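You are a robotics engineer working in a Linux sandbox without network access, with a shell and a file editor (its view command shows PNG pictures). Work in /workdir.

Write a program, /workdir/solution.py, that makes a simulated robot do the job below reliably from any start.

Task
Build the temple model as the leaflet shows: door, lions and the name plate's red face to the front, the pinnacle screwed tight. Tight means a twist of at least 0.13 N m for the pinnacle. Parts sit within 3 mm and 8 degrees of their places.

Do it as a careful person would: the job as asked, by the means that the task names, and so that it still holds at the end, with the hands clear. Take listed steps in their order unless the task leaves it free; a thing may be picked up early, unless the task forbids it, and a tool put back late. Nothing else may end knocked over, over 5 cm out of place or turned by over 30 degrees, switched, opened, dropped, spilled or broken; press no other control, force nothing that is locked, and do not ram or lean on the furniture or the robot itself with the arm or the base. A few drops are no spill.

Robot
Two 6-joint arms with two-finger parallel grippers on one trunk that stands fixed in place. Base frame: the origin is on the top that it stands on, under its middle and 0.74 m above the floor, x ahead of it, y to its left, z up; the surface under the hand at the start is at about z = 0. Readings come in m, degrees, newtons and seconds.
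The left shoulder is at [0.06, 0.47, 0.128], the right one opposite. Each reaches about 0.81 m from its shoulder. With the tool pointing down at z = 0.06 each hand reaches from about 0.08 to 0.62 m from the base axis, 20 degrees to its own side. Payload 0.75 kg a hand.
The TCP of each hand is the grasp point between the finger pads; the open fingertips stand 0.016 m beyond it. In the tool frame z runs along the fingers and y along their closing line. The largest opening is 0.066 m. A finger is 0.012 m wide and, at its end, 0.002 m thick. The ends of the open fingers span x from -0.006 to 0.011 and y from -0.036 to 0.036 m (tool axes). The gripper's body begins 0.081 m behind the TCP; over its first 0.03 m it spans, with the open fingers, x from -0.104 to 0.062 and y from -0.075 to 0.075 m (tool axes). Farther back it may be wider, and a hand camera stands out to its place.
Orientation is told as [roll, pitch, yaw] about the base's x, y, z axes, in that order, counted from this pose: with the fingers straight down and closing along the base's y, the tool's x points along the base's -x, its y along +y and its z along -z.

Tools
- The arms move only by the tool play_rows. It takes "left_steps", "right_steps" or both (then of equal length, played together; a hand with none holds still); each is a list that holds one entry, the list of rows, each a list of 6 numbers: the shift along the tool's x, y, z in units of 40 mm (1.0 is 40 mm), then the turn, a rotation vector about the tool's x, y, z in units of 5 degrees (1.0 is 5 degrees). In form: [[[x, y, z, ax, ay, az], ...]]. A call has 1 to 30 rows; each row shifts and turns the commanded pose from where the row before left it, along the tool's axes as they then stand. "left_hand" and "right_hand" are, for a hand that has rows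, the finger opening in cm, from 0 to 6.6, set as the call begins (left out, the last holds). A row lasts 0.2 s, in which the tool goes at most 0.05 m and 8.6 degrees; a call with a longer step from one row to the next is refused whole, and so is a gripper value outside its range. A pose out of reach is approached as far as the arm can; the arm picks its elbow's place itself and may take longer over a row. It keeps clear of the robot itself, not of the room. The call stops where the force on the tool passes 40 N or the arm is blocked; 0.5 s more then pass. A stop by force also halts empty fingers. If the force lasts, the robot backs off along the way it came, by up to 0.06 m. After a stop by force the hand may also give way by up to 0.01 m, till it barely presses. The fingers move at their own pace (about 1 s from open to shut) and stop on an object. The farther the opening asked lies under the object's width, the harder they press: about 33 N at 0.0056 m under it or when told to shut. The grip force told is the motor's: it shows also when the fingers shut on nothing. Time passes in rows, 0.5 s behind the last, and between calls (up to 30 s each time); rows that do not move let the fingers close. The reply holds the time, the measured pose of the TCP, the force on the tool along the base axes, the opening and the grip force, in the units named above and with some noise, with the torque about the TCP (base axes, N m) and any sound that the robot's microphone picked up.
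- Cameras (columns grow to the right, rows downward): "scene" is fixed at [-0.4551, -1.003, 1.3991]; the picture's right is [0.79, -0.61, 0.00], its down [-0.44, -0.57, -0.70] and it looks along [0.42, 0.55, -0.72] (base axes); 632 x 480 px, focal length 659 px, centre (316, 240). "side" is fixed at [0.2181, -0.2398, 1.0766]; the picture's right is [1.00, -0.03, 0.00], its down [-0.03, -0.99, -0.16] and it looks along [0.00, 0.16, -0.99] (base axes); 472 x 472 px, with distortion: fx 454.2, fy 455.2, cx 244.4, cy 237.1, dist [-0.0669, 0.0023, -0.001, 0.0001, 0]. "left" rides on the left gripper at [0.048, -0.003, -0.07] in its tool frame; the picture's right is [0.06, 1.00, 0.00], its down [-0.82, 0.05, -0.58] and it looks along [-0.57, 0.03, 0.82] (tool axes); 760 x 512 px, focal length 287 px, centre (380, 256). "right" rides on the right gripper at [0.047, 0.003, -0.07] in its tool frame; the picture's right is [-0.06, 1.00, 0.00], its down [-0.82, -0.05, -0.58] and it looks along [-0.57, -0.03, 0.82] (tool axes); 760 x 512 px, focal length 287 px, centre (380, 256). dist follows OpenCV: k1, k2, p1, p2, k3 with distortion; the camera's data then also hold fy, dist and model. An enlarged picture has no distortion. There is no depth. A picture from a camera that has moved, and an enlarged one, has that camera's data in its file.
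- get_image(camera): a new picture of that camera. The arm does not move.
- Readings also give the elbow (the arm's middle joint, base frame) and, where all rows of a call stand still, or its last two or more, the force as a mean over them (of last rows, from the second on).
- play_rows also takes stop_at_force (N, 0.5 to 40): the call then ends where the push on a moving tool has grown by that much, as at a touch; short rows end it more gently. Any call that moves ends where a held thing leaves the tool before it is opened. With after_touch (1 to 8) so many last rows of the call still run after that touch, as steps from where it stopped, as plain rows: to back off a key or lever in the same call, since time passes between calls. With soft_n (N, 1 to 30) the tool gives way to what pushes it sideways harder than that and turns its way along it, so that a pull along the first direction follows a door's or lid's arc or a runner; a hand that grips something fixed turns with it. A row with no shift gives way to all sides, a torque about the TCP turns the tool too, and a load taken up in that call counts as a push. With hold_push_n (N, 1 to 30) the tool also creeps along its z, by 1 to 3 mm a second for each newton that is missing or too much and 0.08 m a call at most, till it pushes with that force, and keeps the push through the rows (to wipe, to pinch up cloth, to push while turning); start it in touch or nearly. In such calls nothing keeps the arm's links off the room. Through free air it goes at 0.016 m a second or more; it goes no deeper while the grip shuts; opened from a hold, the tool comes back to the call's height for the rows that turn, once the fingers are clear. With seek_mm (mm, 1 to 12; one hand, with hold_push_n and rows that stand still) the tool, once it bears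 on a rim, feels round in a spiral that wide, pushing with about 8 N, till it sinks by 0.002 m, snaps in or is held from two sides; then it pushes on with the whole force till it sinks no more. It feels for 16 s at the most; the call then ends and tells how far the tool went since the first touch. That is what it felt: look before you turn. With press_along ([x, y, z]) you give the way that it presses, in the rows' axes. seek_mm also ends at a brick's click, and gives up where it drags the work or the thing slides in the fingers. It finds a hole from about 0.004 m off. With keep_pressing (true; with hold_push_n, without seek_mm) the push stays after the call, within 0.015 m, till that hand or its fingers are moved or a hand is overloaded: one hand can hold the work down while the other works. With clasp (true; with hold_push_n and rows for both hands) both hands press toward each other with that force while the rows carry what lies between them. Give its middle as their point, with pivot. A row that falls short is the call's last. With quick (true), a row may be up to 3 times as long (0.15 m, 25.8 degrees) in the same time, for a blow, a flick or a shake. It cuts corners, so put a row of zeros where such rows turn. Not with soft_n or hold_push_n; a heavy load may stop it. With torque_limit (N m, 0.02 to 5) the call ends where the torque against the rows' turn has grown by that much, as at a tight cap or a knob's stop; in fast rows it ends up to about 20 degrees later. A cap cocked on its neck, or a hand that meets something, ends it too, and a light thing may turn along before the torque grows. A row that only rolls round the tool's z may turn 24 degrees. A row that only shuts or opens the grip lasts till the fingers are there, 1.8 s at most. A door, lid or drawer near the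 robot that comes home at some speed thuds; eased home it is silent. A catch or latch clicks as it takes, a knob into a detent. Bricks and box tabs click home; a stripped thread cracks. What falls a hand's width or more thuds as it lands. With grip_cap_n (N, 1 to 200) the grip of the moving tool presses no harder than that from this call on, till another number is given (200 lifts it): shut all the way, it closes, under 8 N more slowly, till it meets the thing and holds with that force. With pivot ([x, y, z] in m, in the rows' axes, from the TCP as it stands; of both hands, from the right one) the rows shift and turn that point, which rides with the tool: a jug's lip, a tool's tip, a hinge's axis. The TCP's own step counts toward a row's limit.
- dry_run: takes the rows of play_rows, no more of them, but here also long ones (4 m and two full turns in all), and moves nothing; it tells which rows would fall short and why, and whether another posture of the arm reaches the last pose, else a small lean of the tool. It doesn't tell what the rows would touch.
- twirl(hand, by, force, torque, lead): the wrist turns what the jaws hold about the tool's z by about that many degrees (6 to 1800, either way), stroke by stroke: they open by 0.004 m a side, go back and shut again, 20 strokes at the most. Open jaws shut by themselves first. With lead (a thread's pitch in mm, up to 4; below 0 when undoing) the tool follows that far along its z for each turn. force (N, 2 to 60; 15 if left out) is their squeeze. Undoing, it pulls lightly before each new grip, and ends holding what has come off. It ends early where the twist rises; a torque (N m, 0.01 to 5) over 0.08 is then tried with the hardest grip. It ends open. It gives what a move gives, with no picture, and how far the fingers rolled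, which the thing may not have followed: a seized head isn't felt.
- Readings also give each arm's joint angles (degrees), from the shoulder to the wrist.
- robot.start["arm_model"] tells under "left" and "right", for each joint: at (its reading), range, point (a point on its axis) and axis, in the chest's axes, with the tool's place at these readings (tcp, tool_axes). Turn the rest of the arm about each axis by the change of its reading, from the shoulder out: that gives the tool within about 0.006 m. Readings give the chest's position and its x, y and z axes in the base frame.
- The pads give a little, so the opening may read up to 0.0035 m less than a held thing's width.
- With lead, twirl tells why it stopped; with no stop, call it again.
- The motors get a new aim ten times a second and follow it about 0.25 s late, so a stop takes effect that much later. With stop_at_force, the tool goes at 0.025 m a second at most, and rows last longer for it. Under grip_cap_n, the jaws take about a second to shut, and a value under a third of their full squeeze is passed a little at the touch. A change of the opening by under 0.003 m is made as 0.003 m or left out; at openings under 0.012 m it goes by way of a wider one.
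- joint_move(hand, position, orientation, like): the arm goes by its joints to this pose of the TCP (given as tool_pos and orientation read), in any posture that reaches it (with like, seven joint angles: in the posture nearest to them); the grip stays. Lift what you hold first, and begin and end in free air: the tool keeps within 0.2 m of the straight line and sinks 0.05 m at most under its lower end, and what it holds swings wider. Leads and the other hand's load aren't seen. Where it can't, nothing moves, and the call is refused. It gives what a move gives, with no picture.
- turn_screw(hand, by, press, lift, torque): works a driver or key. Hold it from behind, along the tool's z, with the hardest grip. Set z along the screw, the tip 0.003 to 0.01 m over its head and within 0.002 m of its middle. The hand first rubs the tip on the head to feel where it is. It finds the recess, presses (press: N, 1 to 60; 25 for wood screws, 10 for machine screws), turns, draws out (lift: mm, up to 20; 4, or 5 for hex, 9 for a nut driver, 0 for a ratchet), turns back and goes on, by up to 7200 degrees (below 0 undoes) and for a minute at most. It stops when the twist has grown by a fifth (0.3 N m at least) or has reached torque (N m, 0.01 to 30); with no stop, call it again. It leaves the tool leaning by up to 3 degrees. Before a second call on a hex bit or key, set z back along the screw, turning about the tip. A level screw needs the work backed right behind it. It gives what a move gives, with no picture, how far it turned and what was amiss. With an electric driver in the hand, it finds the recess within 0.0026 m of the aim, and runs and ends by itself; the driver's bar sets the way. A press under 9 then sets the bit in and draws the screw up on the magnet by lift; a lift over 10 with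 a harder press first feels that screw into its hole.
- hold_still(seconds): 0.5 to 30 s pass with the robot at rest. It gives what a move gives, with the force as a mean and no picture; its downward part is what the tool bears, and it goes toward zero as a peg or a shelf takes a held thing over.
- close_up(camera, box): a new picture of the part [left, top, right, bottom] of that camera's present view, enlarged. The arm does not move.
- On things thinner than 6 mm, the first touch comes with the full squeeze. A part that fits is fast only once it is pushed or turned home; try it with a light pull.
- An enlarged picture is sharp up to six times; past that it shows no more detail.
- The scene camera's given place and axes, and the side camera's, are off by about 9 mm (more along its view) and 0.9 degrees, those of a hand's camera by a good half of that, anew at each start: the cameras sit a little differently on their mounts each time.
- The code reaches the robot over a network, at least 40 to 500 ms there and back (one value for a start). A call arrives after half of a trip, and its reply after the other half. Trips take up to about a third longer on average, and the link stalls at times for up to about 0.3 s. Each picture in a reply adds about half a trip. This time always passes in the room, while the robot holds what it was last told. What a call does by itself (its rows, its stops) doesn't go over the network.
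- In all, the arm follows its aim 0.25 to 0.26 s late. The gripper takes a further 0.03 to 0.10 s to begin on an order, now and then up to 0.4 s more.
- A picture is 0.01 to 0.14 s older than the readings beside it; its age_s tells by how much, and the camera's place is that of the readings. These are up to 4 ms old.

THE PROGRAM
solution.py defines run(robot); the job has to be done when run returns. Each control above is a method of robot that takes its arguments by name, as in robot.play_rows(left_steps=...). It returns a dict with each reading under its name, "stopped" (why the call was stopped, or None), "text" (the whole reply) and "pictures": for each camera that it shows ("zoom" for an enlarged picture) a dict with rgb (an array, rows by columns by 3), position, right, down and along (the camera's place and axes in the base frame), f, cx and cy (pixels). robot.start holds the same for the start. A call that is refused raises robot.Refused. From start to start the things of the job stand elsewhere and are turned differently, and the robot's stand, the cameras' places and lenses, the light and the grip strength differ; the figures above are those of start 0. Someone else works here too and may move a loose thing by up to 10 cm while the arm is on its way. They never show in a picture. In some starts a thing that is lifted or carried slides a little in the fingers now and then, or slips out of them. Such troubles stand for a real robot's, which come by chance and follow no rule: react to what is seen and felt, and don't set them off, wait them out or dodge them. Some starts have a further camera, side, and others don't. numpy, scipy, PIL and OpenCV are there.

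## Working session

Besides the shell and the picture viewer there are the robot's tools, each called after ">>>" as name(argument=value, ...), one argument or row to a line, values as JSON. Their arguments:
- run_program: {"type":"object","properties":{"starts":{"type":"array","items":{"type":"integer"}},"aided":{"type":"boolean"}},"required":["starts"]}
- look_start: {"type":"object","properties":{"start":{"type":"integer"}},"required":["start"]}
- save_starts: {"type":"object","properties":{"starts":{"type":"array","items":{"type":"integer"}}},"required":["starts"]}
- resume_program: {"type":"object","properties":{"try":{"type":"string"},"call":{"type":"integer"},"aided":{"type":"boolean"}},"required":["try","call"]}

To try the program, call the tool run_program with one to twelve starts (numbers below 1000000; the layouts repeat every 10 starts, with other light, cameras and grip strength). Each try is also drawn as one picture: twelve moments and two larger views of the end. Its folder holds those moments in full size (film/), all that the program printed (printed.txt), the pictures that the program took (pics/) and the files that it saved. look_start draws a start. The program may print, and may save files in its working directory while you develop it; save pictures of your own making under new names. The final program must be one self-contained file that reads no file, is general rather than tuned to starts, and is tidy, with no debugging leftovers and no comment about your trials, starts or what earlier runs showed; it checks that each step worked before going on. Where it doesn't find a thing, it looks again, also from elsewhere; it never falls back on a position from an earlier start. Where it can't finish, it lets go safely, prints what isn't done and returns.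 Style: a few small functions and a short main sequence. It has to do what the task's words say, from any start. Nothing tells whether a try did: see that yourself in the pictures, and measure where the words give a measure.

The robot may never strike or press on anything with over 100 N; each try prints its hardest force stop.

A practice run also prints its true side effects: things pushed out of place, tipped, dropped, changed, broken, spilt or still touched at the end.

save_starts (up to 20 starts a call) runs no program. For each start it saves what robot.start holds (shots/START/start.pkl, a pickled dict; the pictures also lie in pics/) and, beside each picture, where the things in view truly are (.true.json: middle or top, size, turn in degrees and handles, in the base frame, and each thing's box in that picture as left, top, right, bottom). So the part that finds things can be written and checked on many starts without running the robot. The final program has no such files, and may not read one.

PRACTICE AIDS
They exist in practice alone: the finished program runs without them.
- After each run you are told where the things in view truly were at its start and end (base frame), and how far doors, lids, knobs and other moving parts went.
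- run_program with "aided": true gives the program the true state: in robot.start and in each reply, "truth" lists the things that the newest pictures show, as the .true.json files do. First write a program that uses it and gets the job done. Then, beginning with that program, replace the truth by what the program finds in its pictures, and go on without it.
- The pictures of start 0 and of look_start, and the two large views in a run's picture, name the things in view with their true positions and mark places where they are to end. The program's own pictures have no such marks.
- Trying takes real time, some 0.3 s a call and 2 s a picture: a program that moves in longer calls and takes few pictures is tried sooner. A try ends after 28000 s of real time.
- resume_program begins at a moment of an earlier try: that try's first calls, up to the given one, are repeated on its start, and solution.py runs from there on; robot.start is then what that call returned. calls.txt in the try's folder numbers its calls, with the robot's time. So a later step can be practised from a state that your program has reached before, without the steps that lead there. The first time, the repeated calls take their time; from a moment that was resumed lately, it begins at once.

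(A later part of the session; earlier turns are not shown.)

```bash
cd /workdir/dev; ls -la . src; wc -l src/*.py; cat src/a_geometry.py src/b_models.py
```

```text
.:
total 28740
drwxr-xr-x 5 agent agent     4096 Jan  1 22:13 .
drwxr-xr-x 7 agent agent     4096 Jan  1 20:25 ..
drwxr-xr-x 2 agent agent     4096 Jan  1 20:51 __pycache__
-rw-r--r-- 1 agent agent     1704 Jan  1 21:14 a1.py
-rw-r--r-- 1 agent agent      476 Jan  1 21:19 a2.py
-rw-r--r-- 1 agent agent     2754 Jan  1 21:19 a3.py
-rw-r--r-- 1 agent agent      615 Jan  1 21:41 c1.py
-rw-r--r-- 1 agent agent     1367 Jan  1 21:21 cal.pkl
-rw-r--r-- 1 agent agent      728 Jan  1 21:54 cal_20.pkl
-rw-r--r-- 1 agent agent      728 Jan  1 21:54 cal_21.pkl
-rw-r--r-- 1 agent agent      728 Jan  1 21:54 cal_22.pkl
-rw-r--r-- 1 agent agent      728 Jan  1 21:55 cal_23.pkl
-rw-r--r-- 1 agent agent      728 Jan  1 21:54 cal_25.pkl
-rw-r--r-- 1 agent agent      728 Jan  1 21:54 cal_26.pkl
-rw-r--r-- 1 agent agent      728 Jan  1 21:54 cal_27.pkl
-rw-r--r-- 1 agent agent      728 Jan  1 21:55 cal_28.pkl
-rw-r--r-- 1 agent agent      728 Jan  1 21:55 cal_29.pkl
-rw-r--r-- 1 agent agent 19026523 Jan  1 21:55 col.pkl
-rw-r--r-- 1 agent agent     1038 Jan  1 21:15 e1.py
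-rw-r--r-- 1 agent agent     2166 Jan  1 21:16 e2.py
-rw-r--r-- 1 agent agent      161 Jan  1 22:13 ed.py
-rw-r--r-- 1 agent agent   111131 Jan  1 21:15 err.pkl
-rw-r--r-- 1 agent agent   112184 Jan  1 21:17 err2.pkl
-rw-r--r-- 1 agent agent     1140 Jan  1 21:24 f1.py
-rw-r--r-- 1 agent agent     1850 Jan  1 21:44 fake.py
-rw-r--r-- 1 agent agent     5157 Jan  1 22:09 harness.py
-rw-r--r-- 1 agent agent     1421 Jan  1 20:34 kin.py
-rw-r--r-- 1 agent agent      756 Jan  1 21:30 lib.py
-rw-r--r-- 1 agent agent        0 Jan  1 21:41 log.txt
-rw-r--r-- 1 agent agent  1196914 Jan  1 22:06 m.png
-rw-r--r-- 1 agent agent  4001589 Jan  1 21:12 m2.png
-rw-r--r-- 1 agent agent      230 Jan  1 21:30 m3.py
-rw-r--r-- 1 agent agent  4761772 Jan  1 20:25 m_scene.png
-rw-r--r-- 1 agent agent     4719 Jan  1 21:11 measure.py
-rw-r--r-- 1 agent agent     4146 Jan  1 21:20 measure2.py
-rw-r--r-- 1 agent agent      694 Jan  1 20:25 mont.py
-rw-r--r-- 1 agent agent      801 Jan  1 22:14 o1.txt
-rw-r--r-- 1 agent agent      965 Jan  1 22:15 o2.txt
drwxr-xr-x 3 agent agent     4096 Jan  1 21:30 old
-rw-r--r-- 1 agent agent     2862 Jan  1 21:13 params.json
-rw-r--r-- 1 agent agent     1439 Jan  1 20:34 plot.py
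-rw-r--r-- 1 agent agent     4830 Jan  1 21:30 pmodels.py
-rw-r--r-- 1 agent agent     1537 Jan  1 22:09 s1.py
-rw-r--r-- 1 agent agent     1833 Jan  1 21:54 s2.py
-rw-r--r-- 1 agent agent     2068 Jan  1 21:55 s3.py
-rw-r--r-- 1 agent agent      487 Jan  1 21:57 s4.py
-rw-r--r-- 1 agent agent     1745 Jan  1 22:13 s5.py
-rw-r--r-- 1 agent agent      944 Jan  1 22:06 s6.py
-rw-r--r-- 1 agent agent      644 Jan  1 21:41 show.py
drwxr-xr-x 2 agent agent     4096 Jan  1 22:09 src
-rw-r--r-- 1 agent agent      475 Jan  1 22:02 sum5.py
-rw-r--r-- 1 agent agent      887 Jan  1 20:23 survey.py
-rw-r--r-- 1 agent agent     2051 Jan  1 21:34 t1.py

src:
total 104
drwxr-xr-x 2 agent agent  4096 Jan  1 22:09 .
drwxr-xr-x 5 agent agent  4096 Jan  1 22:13 ..
-rw-r--r-- 1 agent agent  6886 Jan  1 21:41 a_geometry.py
-rw-r--r-- 1 agent agent  7894 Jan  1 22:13 b_models.py
-rw-r--r-- 1 agent agent  7546 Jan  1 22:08 c_vision.py
-rw-r--r-- 1 agent agent  4317 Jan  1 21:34 d_kin.py
-rw-r--r-- 1 agent agent  8660 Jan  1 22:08 e_arm.py
-rw-r--r-- 1 agent agent  5920 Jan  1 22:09 f_scene.py
-rw-r--r-- 1 agent agent  7132 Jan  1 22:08 g_plan.py
-rw-r--r-- 1 agent agent  7161 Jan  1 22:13 h_search.py
-rw-r--r-- 1 agent agent  3130 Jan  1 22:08 i_work.py
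-rw-r--r-- 1 agent agent 10758 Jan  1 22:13 j_survey.py
-rw-r--r-- 1 agent agent  9069 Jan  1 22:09 k_build.py
  182 src/a_geometry.py
  142 src/b_models.py
  166 src/c_vision.py
   79 src/d_kin.py
  176 src/e_arm.py
  117 src/f_scene.py
  141 src/g_plan.py
  130 src/h_search.py
   79 src/i_work.py
  221 src/j_survey.py
  218 src/k_build.py
 1651 total
import functools
import itertools

import cv2
import numpy as np
from scipy.linalg import block_diag
from scipy.spatial import ConvexHull
from scipy.spatial.transform import Rotation

# ---------------------------------------------------------------- poses (mm, radians)

DEG = np.pi / 180
UP = np.array([0.0, 0, 1])
RANDOM = np.random.default_rng(0)
inv, norm = np.linalg.inv, np.linalg.norm


def rot(vector):
    return cv2.Rodrigues(np.asarray(vector, float))[0]


def rotvec(R):
    return Rotation.from_matrix(R).as_rotvec()


def pose(p=(0, 0, 0), R=np.eye(3)):
    T = np.eye(4)
    T[:3, :3], T[:3, 3] = R, p
    return T


def flat(x, y, z=0.0, yaw=0.0):
    return pose((x, y, z), rot(UP * yaw))


def apply(T, points):
    return np.asarray(points, float) @ T[:3, :3].T + T[:3, 3]


def nudged(T, twist):
    """T shifted and turned about its own origin, along the room's axes."""
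    return pose(T[:3, 3] + twist[:3], rot(twist[3:]) @ T[:3, :3])


def gap(A, B):
    """The twist that takes B to A."""
    return np.r_[A[:3, 3] - B[:3, 3], rotvec(A[:3, :3] @ B[:3, :3].T)]


def lifted(T, height):
    return pose(UP * height) @ T


def yaw_of(T):
    return np.arctan2(T[1, 0] - T[0, 1], T[0, 0] + T[1, 1])


def unit(v):
    return v / (norm(v, axis=-1, keepdims=True) + 1e-12)


def spread(n):
    """n numbers in [0, 1), of which those under any bound are evenly spaced."""
    return (np.arange(n) * 0.6180339887) % 1


# ---------------------------------------------------------------- shapes made of convex solids

class Solid:
    """The convex hull of some points, with a colour and a radius on its edges."""

    def __init__(self, points, colour=None, radius=0.0):
        self.hull = ConvexHull(np.asarray(points, float))
        self.colour, self.radius = colour, radius
        self.points = self.hull.points[self.hull.vertices]
        self.planes = np.unique(self.hull.equations.round(5), axis=0)
        self.middle = self.points.mean(0)
        self.reach = norm(self.points - self.middle, axis=1).max()

    def depth(self, points):
        """How far points lie inside (below 0: outside)."""
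        return -(points @ self.planes[:, :3].T + self.planes[:, 3]).max(1)

    def hides(self, eye, points):
        ray = points - eye
        length = norm(ray, axis=1)
        near = norm(np.cross(ray, self.middle - eye), axis=1) < self.reach * length
        start = self.planes[:, :3] @ eye + self.planes[:, 3] + 0.02
        slope = ray[near] @ self.planes[:, :3].T + 1e-12
        cut = -start / slope
        enter = np.where(slope < 0, cut, 0).max(1, initial=0)
        leave = np.where(slope > 0, cut, 1).min(1, initial=1)
        near[near] = enter < leave
        return near

    def edge_samples(self):
        """Rows of: point, direction, the two face normals, length, radius."""
        hull, rows = self.hull, []
        for face, corner in itertools.product(range(len(hull.simplices)), range(3)):
            other = hull.neighbors[face, corner]
            n1, n2 = hull.equations[face, :3], hull.equations[other, :3]
            a, b = hull.points[np.delete(hull.simplices[face], corner)]
            length = norm(b - a)
            if other > face and n1 @ n2 < 0.9999 and length > 0.3:
                n = int(length / 0.6) + 1
                along = a + np.outer((np.arange(n) + 0.5) / n, b - a)
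                rest = np.r_[(b - a) / length, n1, n2, length / n, self.radius]
                rows.append(np.c_[along, np.tile(rest, (n, 1))])
        return np.vstack(rows)

    def face_samples(self, pitch):
        """Rows of: point, normal, area, colour."""
        corners = self.hull.points[self.hull.simplices]
        area = norm(np.cross(corners[:, 1] - corners[:, 0], corners[:, 2] - corners[:, 0]), axis=1) / 2
        n = int(area.sum() / pitch ** 2) + 1
        face = np.searchsorted(np.cumsum(area), (np.arange(n) + 0.5) / n * area.sum())
        u, v = np.sqrt((np.arange(n) * 0.7548776662) % 1), (np.arange(n) * 0.5698402910) % 1
        points = np.einsum('nk,nkd->nd', np.c_[1 - u, u * v, u * (1 - v)], corners[face])
        colour = -1 if self.colour is None else self.colour
        return np.c_[points, self.hull.equations[face, :3], np.full(n, area.sum() / n), np.full(n, colour)]


def box(x, y, z, colour=None, radius=0.0):
    """x, y, z are (from, to); a single number is a width about the axis."""
    x, y = [(-s / 2, s / 2) if np.isscalar(s) else s for s in (x, y)]
    return Solid(list(itertools.product(x, y, z)), colour, radius)


def lathe(profile, colour=None, sides=32, at=(0, 0), phase=0.0):
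    """A convex profile of (radius, height) turned about an upright axis."""
    turn = (np.arange(sides) + phase) * 2 * np.pi / sides
    return Solid([(at[0] + r * np.cos(a), at[1] + r * np.sin(a), z) for r, z in profile for a in turn], colour)


def ball(middle, radii, colour):
    ring = [(np.cos(a), np.sin(a)) for a in np.linspace(-82, 82, 10) * DEG]
    return Solid(lathe(ring, sides=18).points * radii + middle, colour)


def turned(solid, yaw):
    return Solid(apply(flat(0, 0, 0, yaw), solid.points), solid.colour, solid.radius)


class Shape:
    """Solids, with points sampled on their edges and faces."""

    def __init__(self, solids):
        self.solids = solids
        self.points = np.vstack([s.points for s in solids])
        low, high = self.points.min(0), self.points.max(0)
        self.middle, self.size = (low + high) / 2, high - low
        self.reach = norm(self.points - self.middle, axis=1).max()

    def edges(self):
        rows = np.vstack([s.edge_samples() for s in self.solids])
        at, n1, n2 = rows[:, :3], 0.02 * rows[:, 6:9], 0.02 * rows[:, 9:12]
        abuts = np.maximum(self.depth(at + n1 - n2), self.depth(at + n2 - n1)) > 0.015
        seam = abuts & (self.depth(at + n1 + n2) < 0)
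        return rows[(self.depth(at) < 0.02) & ~seam]

    def faces(self):
        rows = np.vstack([s.face_samples(self.reach / 30) for s in self.solids])
        return rows[(self.depth(rows[:, :3] + 0.02 * rows[:, 3:6]) < 0) & (rows[:, 7] >= 0)]

    def cloud(self):
        """Points all over the surface, for telling how near the hand comes."""
        pitch = max(3.0, self.reach / 20)
        edges = self.edges[(self.edges[:, 6:9] * self.edges[:, 9:12]).sum(1) < 0.8]
        faces = np.vstack([s.face_samples(pitch) for s in self.solids])[:, :3]
        return np.vstack([edges[spread(len(edges)) < edges[:, 12] / pitch * 1.5, :3], faces[self.depth(faces) < 0.01]])

    def depth(self, points):
        return np.max([s.depth(points) for s in self.solids], axis=0)

    def hides(self, eye, points):
        hidden = np.zeros(len(points), bool)
        for solid in self.solids:
            hidden[~hidden] = solid.hides(eye, points[~hidden])
        return hidden


# ---------------------------------------------------------------- the kit (x points to the temple's back)

GOLD, RED, PALE, DARK, WOOD, COPPER = range(6)
SKIN = 0.06
PLATE_TOP, TERRACE_TOP, TOWER_X, POCKET_DEPTH = 17.2, 53.0, 36.7, 6.0


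class Kind:
    """A sort of part.

    It looks the same in so many turns (0: round). Each grip is a place for the pads, the angles
    of their closing line, and the part's width there. A part goes in by so much from the first touch."""

    def __init__(self, name, solids, turns=1, grips=(), goes_in=0.0, top=None):
        self.name, self.shape, self.turns = name, Shape(solids), turns
        self.grips, self.goes_in, self.top = grips, goes_in, top

    def hull(self):
        return Solid(self.shape.points)

    def rests(self):
        """The ways in which it can rest on the table, upright first."""
        faces, hull, rests = self.shape.faces, self.hull, [np.eye(4)]
        middle = np.average(faces[:, :3], 0, faces[:, 6])
        heights = -hull.planes[:, :3] @ middle - hull.planes[:, 3]
        for normal, height in sorted(zip(hull.planes[:, :3], heights), key=lambda face: face[1]):
            alike = [flat(0, 0, 0, 2 * np.pi * k / (self.turns or 36))[:3, :3] @ normal for k in range(self.turns or 36)]
            fresh = all((alike @ -T[2, :3]).max() < np.cos(12 * DEG) for T in rests)
            if fresh and height < 1.4 * middle[2] and hull.depth((middle + normal * height)[None])[0] > -0.03:
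                normal = normal if self.turns else np.array([norm(normal[:2]), 0, normal[2]])
                R = Rotation.align_vectors([-UP], [normal])[0].as_matrix()
                rests.append(pose(UP * height - R @ middle, R))
        return rests


def mark(x, y, z, colour=None):
    """The mouth of a hole, or a painted patch, on a level face."""
    return box(x, y, (z - 1, z + SKIN), colour)


def make_base():
    solids = [box(233, 216, (0, PLATE_TOP), DARK), box((25.7, 47.7), 22, (TERRACE_TOP, 64.2), WOOD, 0.8)]
    for half, low, high in ((67.45, PLATE_TOP, 29.1), (54.8, 29.1, 41)):
        solids += [box((TOWER_X - half, -5.7), y, (low, high), RED) for y in ((-half, -13.75), (13.75, half))]
        solids.append(box((-5.7, TOWER_X + half), 2 * half, (low, high), RED))
    solids.append(box((-5.7, 79.1), 84.7, (41, TERRACE_TOP), RED))
    solids += [mark((-76.2, -52.8), (y - 11.7, y + 11.7), PLATE_TOP) for y in (-83, -39, 39, 83)]
    solids += [mark((-102.65, -98.35), 81.6, PLATE_TOP), mark((-54.7, -30.75), 27.5, PLATE_TOP)]
    return Kind('base', solids)


def make_stair():
    side = [(-23.5, 0), (23.5, 0), (23.5, 49.3), (14.3, 49.3), (-23.5, 17.2)]
    solids = [Solid([(x, s * y, z) for x, z in side for y in (9.7, 13)], PALE, 0.5) for s in (-1, 1)]
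    tops = np.r_[0, 11.3 + 6.2 * np.arange(6)]
    solids += [box((-23.5 + 7.85 * k, 23.5), 19.4, tops[k:k + 2], PALE) for k in range(6)]
    return Kind('stair', solids, 1, [((10, 0, 39), (0, 180), 26), ((0, 0, 10), (90, 270), 47)], 41 - PLATE_TOP + POCKET_DEPTH)


def make_lion():
    solids = [box(22, 22, (0, 16.7), GOLD, 0.7), ball((3.9, 0, 22.7), (6.8, 7.8, 5.4), GOLD),
              ball((-1.3, 0, 31), (6.3, 6.8, 10), GOLD), ball((-0.7, 0, 41.8), (6.3, 8.7, 8.6), COPPER),
              ball((-6.1, 0, 42.9), (3.8, 5.5, 4.7), GOLD), ball((9, 0, 32.4), (1.8, 2, 7.5), COPPER)]
    solids += [lathe([(2.1, 16.7), (2.1, 30.5)], GOLD, 8, (-6.1, y)) for y in (-4.6, 4.6)]
    return Kind('lion', solids, 1, [((0, 0, 13.5), SQUARE, 22)], POCKET_DEPTH)


def make_stupa():
    solids = [box(22, 22, (0, 16), PALE, 0.7), lathe([(8.4, 16), (10.5, 22.4), (9.5, 25.6), (7.9, 28.9)], PALE, 24),
              lathe([(3, 28.9), (5.1, 34.8), (2.8, 37.7)], GOLD, 16), lathe([(3.8, 38.8), (2.4, 43), (0.5, 49.5)], GOLD, 16)]
    return Kind('stupa', solids, 4, [((0, 0, 13.5), SQUARE, 22)], POCKET_DEPTH)


def make_plate():
    solids = [box(2.8, 80, (0, 30), GOLD, 0.3), box((-1.4 - SKIN, 0), 75.2, (9, 27.6), RED)]
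    return Kind('name plate', solids, 1, [((0, 0, 21), (90, 270), 2.8)], POCKET_DEPTH)


def make_storey(name, width, height, tenon, tenon_top, extra=(), turns=4):
    solids = [box(width, width, (0, height), RED, 0.5), box(tenon, tenon, (height, tenon_top), WOOD, 0.8), *extra]
    grips = [((0, 0, height + 8), SQUARE, tenon)]
    return Kind(name, solids, turns, grips, 11.3, height)


def make_roof(name, width, collar, hole, height, goes_in):
    slope = [(sx * a / 2, sy * a / 2, z) for a, z in ((width, 3.2), (collar, height - 9.6)) for sx in (-1, 1) for sy in (-1, 1)]
    solids = [box(width, width, (0, 3.2), RED), Solid(slope, GOLD), box(collar, collar, (height - 9.6, height), DARK),
              mark(hole, hole, height, DARK)]
    return Kind(name, solids, 4, [((0, 0, height - 2.5), SQUARE, collar)], goes_in, height)


SQUARE, ROUND = (0, 90, 180, 270), range(0, 360, 30)
BASE, STAIR, LION, STUPA, PLATE = make_base(), make_stair(), make_lion(), make_stupa(), make_plate()
GROUND = make_storey('ground storey', 54.2, 41.7, 17.9, 81.9, [box((-27.1 - SKIN, 0), 17, (0.5, 22), GOLD)], 1)
MIDDLE = make_storey('middle storey', 42.2, 21.8, 13.8, 59)
TOP = make_storey('top storey', 32.1, 21.8, 10.8, 45.2, [lathe([(2.95, 45.2), (2.95, 62.7), (1.8, 63.9)], PALE, 24)])
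LARGE_ROOF = make_roof('large roof', 125.1, 46.1, 18.3, 28.8, 40.2)
MIDDLE_ROOF = make_roof('middle roof', 99.1, 35.7, 14.3, 25.6, 37.2)
SMALL_ROOF = make_roof('small roof', 76.1, 24, 11.5, 24.9, 23.4)
RING = Kind('lotus ring', [lathe([(12.55, 0), (12.55, 6.8), (3.8, 8)], COPPER), lathe([(3.65, 7), (3.65, 8 + SKIN)], None, 24)],
            0, [((0, 0, 6.5), ROUND, 25)], 17.2, 8)
PINNACLE = Kind('pinnacle', [lathe([(11.5, 0), (11.5, 12.3), (3.7, 18)], GOLD), lathe([(3.7, 18), (8.4, 22.2), (3.9, 27.2)], GOLD),
                             lathe([(3.9, 27.2), (5.4, 31), (0.9, 40)], GOLD)], 0, [((0, 0, 7), ROUND, 23)], 9.5, 40)
BLOCK = Kind('slotted block', [box(x, 60, (0, 14), WOOD, 0.8) for x in ((-18, -2), (2, 18))], 2)
LEAFLET = Kind('leaflet', [Solid([(x, y, z) for x, z in ((-96.5, 0), (96.5, 0), (52, 265)) for y in (-210, 210)], PALE)])
TOWER = [GROUND, LARGE_ROOF, MIDDLE, MIDDLE_ROOF, TOP, SMALL_ROOF, RING, PINNACLE]
SUNK = PLATE_TOP - POCKET_DEPTH
FRONT_ROW = [(STAIR, flat(-30.2, 0, SUNK)), (LION, flat(-64.5, 39, SUNK)), (LION, flat(-64.5, -39, SUNK)),
             (STUPA, flat(-64.5, 83, SUNK)), (STUPA, flat(-64.5, -83, SUNK)), (PLATE, flat(-100.5, 0, SUNK))]
STEPS = FRONT_ROW + [(kind, flat(TOWER_X, 0, TERRACE_TOP + sum(below.top for below in TOWER[:k]))) for k, kind in enumerate(TOWER)]

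# Where the front differs from the other sides: points on it, their colour, and the number of sides.
FRONTS = {GROUND: ([(-27.5, y, z) for y in (-4, 4) for z in (4, 7, 10, 29, 32)], GOLD, 4),
          PLATE: ([(-1.8, y, z) for y in (-28, -10, 10, 28) for z in (13, 15, 24, 25)], RED, 2)}


# ---------------------------------------------------------------- the gripper (in the tool's frame)

PADS = np.array([3.0, 0, 11])
GRIPPER_BODY = [box((-25, 25), 150, (-112, -68)), box((-60, 45), 90, (-235, -95)), box((-104, -55), 46, (-140, -93)),
                box((25, 70), 36, (-105, -62))]


def finger_solids(width, sections):
    """Both fingers, from sections of (z, x from, x to, inner y, outer y)."""
    return [Solid([(x, side * (width / 2 + y), z) for z, x0, x1, y0, y1 in pair for x in (x0, x1) for y in (y0, y1)])
            for side in (-1, 1) for pair in zip(sections, sections[1:])]


@functools.lru_cache(None)
def fingers(width):
    return Shape(finger_solids(width, [(16, -3, 9.5, 0, 2), (-14, -13.5, 14, 1, 20), (-41, -28, 28, 2, 28), (-68, -28, 25, 2, 28)]))


def fingertips(width):
    shape = Shape(finger_solids(width, [(16, -1.4, 8.6, 0, 1.6), (-14, -12.6, 13.1, 3.25, 19.5)]))
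    shape.edges = shape.edges[shape.edges[:, 2] > -6]
    return shape
```

```bash
cd /workdir/dev; cat src/c_vision.py src/d_kin.py
```

```text
# ---------------------------------------------------------------- fitting shapes to pictures

def camera_pose(data):
    u, _, v = np.linalg.svd(np.c_[data['right'], data['down'], data['along']])
    return pose(np.array(data['position']) * 1000, u @ v)


def carried(frame, lever):
    """Takes a twist in a frame's axes to one in the room's axes, at a point this far from the frame's origin."""
    return np.block([[frame, np.cross(frame.T, lever).T], [0 * frame, frame]])


def doubt(shifts, turns, frame=np.eye(3), lever=(0, 0, 0)):
    """The covariance of a pose that may shift (mm) and turn (degrees) in a frame."""
    A = carried(frame, lever)
    return A @ np.diag(np.r_[np.ones(3) * shifts, np.ones(3) * turns * DEG] ** 2) @ A.T


class Body:
    """A shape at a pose in the room."""

    def __init__(self, shape, T, kind=None):
        self.shape, self.T, self.kind, self.placed = shape, T, kind, False

    @property
    def middle(self):
        return apply(self.T, self.shape.middle)

    @property
    def points(self):
        return apply(self.T, self.shape.points)

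    @property
    def upright(self):
        return self.T[2, 2] > 0.9


class View:
    """A hand camera's picture, with the arm's angles and the shapes that rode before the lens."""

    def __init__(self, data, arm, q):
        self.rgb = np.asarray(data['rgb'], np.uint8)
        self.f, self.centre = data['f'], np.array([data['cx'], data['cy']]) - 0.5
        self.size = np.array(self.rgb.shape[1::-1])
        self.arm, self.q, self.riders = arm, q, arm.riders()
        self.refresh()

    def refresh(self):
        """Takes up the arm's latest calibration."""
        self.T, tool = self.arm.camera(self.q), self.arm.tool(self.q)
        self.blind = [Body(shape, tool @ T) for shape, T in self.riders]

    def local(self, points):
        return (points - self.T[:3, 3]) @ self.T[:3, :3]

    def project(self, points):
        local = self.local(points)
        return local[..., :2] / np.maximum(local[..., 2:], 1) * self.f + self.centre

    def scale(self, point):
        """Pixels for each millimetre there."""
        local = self.local(point)
        return self.f / np.sqrt(norm(local) * max(local[2], 20))

    def sees(self, points, screens):
        pixels = self.project(points)
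        seen = ((pixels > 3) & (pixels < self.size - 4)).all(-1) & (self.local(points)[:, 2] > 10)
        seen[seen] = ~hidden(self.T[:3, 3], points[seen], screens)
        return seen


def hidden(eye, points, screens):
    found = np.zeros(len(points), bool)
    ray = unit(points - eye)
    for body in screens:
        near = ~found & (norm(np.cross(ray, body.middle - eye), axis=1) < body.shape.reach)
        if near.any():
            back = inv(body.T)
            found[near] = body.shape.hides(apply(back, eye), apply(back, points[near]))
    return found


def visible_edges(shape, eye, pitch):
    """Points and directions on the edges that show from the eye, in the shape's frame."""
    rows = shape.edges
    sight = unit(eye - rows[:, :3])
    face1, face2 = (sight * rows[:, 6:9]).sum(1), (sight * rows[:, 9:12]).sum(1)
    crease = ((rows[:, 6:9] * rows[:, 9:12]).sum(1) < 0.8) & (np.minimum(face1, face2) > 0.08)
    rim = face1 * face2 < 0
    length = rows[:, 12] * np.sqrt(1.001 - (sight * rows[:, 3:6]).sum(1) ** 2)
    keep = (crease | rim) & (spread(len(rows)) < length / pitch)
    keep[keep] = ~shape.hides(eye, rows[keep, :3])
    rows, sight, rim = rows[keep], sight[keep], rim[keep]
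    both = rows[:, 6:9] + rows[:, 9:12]
    outward = np.cross(sight, rows[:, 3:6])
    outward = unit(np.where(rim[:, None], outward * np.sign((outward * both).sum(1))[:, None], both))
    return rows[:, :3] + rows[:, 13:14] * (outward - both), rows[:, 3:6]


def outline(view, body, screens, spacing):
    """The body's visible edges: places in the room, pixels, and normals in the picture."""
    eye = apply(inv(body.T), view.T[:3, 3])
    points, along = visible_edges(body.shape, eye, spacing / view.scale(body.middle))
    points, along = apply(body.T, points), along @ body.T[:3, :3].T
    seen = view.sees(points, [b for b in [*view.blind, *screens] if b is not body])
    pixels = view.project(points[seen])
    return points[seen], pixels, unit(view.project(points[seen] + 0.1 * along[seen]) - pixels)[:, ::-1] * (1, -1)


def edge_offsets(view, pixels, normals, reach):
    """How far along each normal the picture's edge lies (pixels), and how clear it is (0 to 1)."""
    step = max(0.7, reach / 10)
    count = int(reach / step) + 2
    offsets = np.arange(-count, count + 1) * step
    line = pixels[:, None] + normals[:, None] * offsets[:, None]
    aside = normals[:, None, ::-1] * (1, -1)
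    profile = np.mean([cv2.remap(view.rgb, (line + k * aside).astype(np.float32), None, cv2.INTER_LINEAR,
                                 borderMode=cv2.BORDER_REPLICATE) for k in (-3, -1.5, 0, 1.5, 3)], axis=0, dtype=np.float32)
    slope = norm(profile[:, 2:] - profile[:, :-2], axis=2) / (profile[:, 1:-1].mean(2) + 60)
    before, here, after = slope[:, :-2], slope[:, 1:-1], slope[:, 2:]
    peak = (here >= before) & (here > after)
    clear = here ** 2 / (here ** 2 + 0.09 ** 2)
    merit = peak * clear * here ** 0.3 * np.exp(-(offsets[2:-2] / reach) ** 2 * 1.5)
    best = np.arange(len(pixels)), merit.argmax(1)
    fine = (after - before)[best] / (4 * here - 2 * before - 2 * after + 1e-9)[best]
    return offsets[2:-2][best[1]] + np.clip(fine, -0.5, 0.5) * step, (peak * clear)[best]


def edge_terms(view, body, screens, reach_mm):
    """Normal equations for the body's twist from one view, and for each edge point whether it was found."""
    scale = view.scale(body.middle)
    points, pixels, normals = outline(view, body, screens, np.clip(body.shape.reach * scale / 40, 3, 7))
    if len(points) < 5:
        return np.zeros((6, 6)), np.zeros(6), np.zeros(0)
    reach = max(2.0, reach_mm * scale)
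    offsets, clear = edge_offsets(view, pixels, normals, reach)
    local = view.local(points)
    pull = np.c_[normals, -(normals * local[:, :2]).sum(1) / local[:, 2]] * (view.f / local[:, 2:]) @ view.T[:3, :3].T
    J = np.c_[pull, np.cross(points - body.T[:3, 3], pull)]
    weight = clear / (1 + (offsets / (0.3 * reach)) ** 2) ** 2 / np.hypot(0.8, 0.2 * scale) ** 2 * min(1, 45 / len(points))
    return J.T @ (J * weight[:, None]), J.T @ (offsets * weight), clear * (np.abs(offsets) < max(1.0, 0.3 * scale))


def fit(views, body, screens, covariance, reach=2.5):
    """Moves the body till its edges lie on the pictures' edges; returns the share of them that were found."""
    first, prior = body.T, inv(covariance)
    for distance in np.geomspace(reach, 0.55, 5 + int(1.5 * reach)):
        H, g, found = zip(*[edge_terms(view, body, screens, distance) for view in views])
        H, g, found = sum(H), sum(g), np.concatenate(found)
        body.T = nudged(body.T, 1.25 * np.linalg.solve(H + prior, g + prior @ gap(first, body.T)))
    return found.sum() / (len(found) + 8)


def refit(view, body, screens, covariance, tries, good=0.62):
    """Fits, and again from poses round the best so far, till one matches well."""
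    best = fit([view], body, screens, covariance)
    for twist in RANDOM.multivariate_normal(np.zeros(6), covariance / 2, tries):
        if best > good:
            break
        trial = Body(body.shape, nudged(body.T, twist))
        match = fit([view], trial, screens, covariance, 4)
        if match > best + 0.03:
            best, body.T = match, trial.T
    return best


# ---------------------------------------------------------------- kinematics

DOWN = np.diag([-1.0, 1, -1])
MOVING = [0, 1, 3, 4, 5, 6]


class Chain:
    """One arm's geometry; the left arm's angles are mirrored so that both share the formulas."""

    def __init__(self, start, hand):
        model = start['arm_model'][hand]
        points = np.array(model['point'])[MOVING] * 1000
        self.sign = np.where([1, 0, 0, 1, 0, 1], np.sign(model['axis'][0][2]), 1.0)
        self.limits = np.sort(np.array(model['range'])[MOVING] * self.sign[:, None] * DEG)
        self.shoulder = np.array(start['chest position']) * 1000 + points[1]
        upper = points[2] - points[1]
        self.upper, self.fore = norm(upper), norm(points[4] - points[2])
        self.tool = norm(np.array(model['tcp']) * 1000 - points[4])
        self.bend = np.arctan2(upper @ np.cross(model['axis'][1], UP), upper[2]) - model['at'][1] * DEG

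    def frames(self, q):
        """Points on the six axes, the axes, and the tool's pose."""
        R, p, points, axes = np.eye(3), self.shoulder, [], []
        upper = self.upper * np.array([np.sin(self.bend), 0, np.cos(self.bend)])
        links = (0 * UP, upper, 0 * UP, self.fore * UP, 0 * UP, self.tool * UP)
        for angle, axis, link in zip(q, np.eye(3)[[2, 1, 1, 2, 1, 2]], links):
            points.append(p)
            axes.append(R @ axis)
            R = R @ rot(axis * angle)
            p = p + R @ link
        return np.array(points), np.array(axes), pose(p, R)

    def forward(self, q):
        return self.frames(q)[2]

    def jacobian(self, q, point=(0, 0, 0)):
        points, axes, T = self.frames(q)
        return np.c_[np.cross(axes, apply(T, point) - points), axes].T

    def refine(self, q, T):
        """Angles near q that give the pose more exactly."""
        weight = np.array([1, 1, 1, 100, 100, 100])
        J = self.jacobian(q) * weight[:, None]
        return q + np.linalg.solve(J.T @ J + 10 * np.eye(6), J.T @ (gap(T, self.forward(q)) * weight))

    def inverse(self, T):
        """Angles with the elbow up, for one pose or an array of them; out of reach the arm is straight."""
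        x, y, z = np.moveaxis(T[..., :3, 3] - self.tool * T[..., :3, 2] - self.shoulder, -1, 0)
        span = np.clip(np.sqrt(x * x + y * y + z * z), 50, self.upper + self.fore - 0.001)
        lean, waist = np.arctan2(np.hypot(x, y), z), np.arctan2(y, x)
        upper = lean - np.arccos((span ** 2 + self.upper ** 2 - self.fore ** 2) / (2 * span * self.upper))
        fore = lean + np.arccos((span ** 2 + self.fore ** 2 - self.upper ** 2) / (2 * span * self.fore))
        cw, sw, cf, sf = np.cos(waist), np.sin(waist), np.cos(fore), np.sin(fore)
        axes = np.array([[cw * cf, sw * cf, -sf], [-sw, cw, 0 * cw], [cw * sf, sw * sf, cf]])
        R = np.einsum('ij...,...jk->ik...', axes, T[..., :3, :3])
        return np.stack([waist, upper - self.bend, fore - upper + self.bend, np.arctan2(R[1, 2], R[0, 2]),
                         np.arccos(np.clip(R[2, 2], -1, 1)), np.arctan2(R[2, 1], -R[2, 0])], -1)

    def levers(self, q):
        """Gravity's lever on each joint (m)."""
        _, shoulder, elbow, roll, pitch, _ = np.moveaxis(q, -1, 0)
        sf, cf, zero = np.sin(shoulder + elbow), np.cos(shoulder + elbow), 0 * roll
        return np.stack([zero, self.upper * np.sin(shoulder + self.bend) + self.fore * sf, self.fore * sf,
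                         -self.tool * sf * np.sin(pitch) * np.sin(roll),
                         self.tool * (cf * np.sin(pitch) + sf * np.cos(pitch) * np.cos(roll)), zero], -1) / 1000

    def strain(self, q):
        """How awkward a posture is: 0 is easy, infinite is too near a limit or a singular pose."""
        elbow, roll, pitch = (q[..., 2] - self.bend) / DEG, np.abs(q[..., 3]) / DEG, q[..., 4] / DEG
        slack = np.minimum(q - self.limits[:, 0], self.limits[:, 1] - q).min(-1) / DEG
        cost = np.maximum(0, 34 - elbow) / 10 + np.maximum(0, 30 - pitch) / 15 + np.maximum(0, 15 - slack) / 10
        return np.where((elbow > 13) & (elbow < 140) & (pitch > 14) & (roll < 100) & (slack > 5), cost, np.inf)


def read_pose(reply, hand):
    R = Rotation.from_euler('xyz', reply[hand + '_orientation'], degrees=True).as_matrix() @ DOWN
    return pose(np.array(reply[hand + '_tool_pos']) * 1000, R)
```

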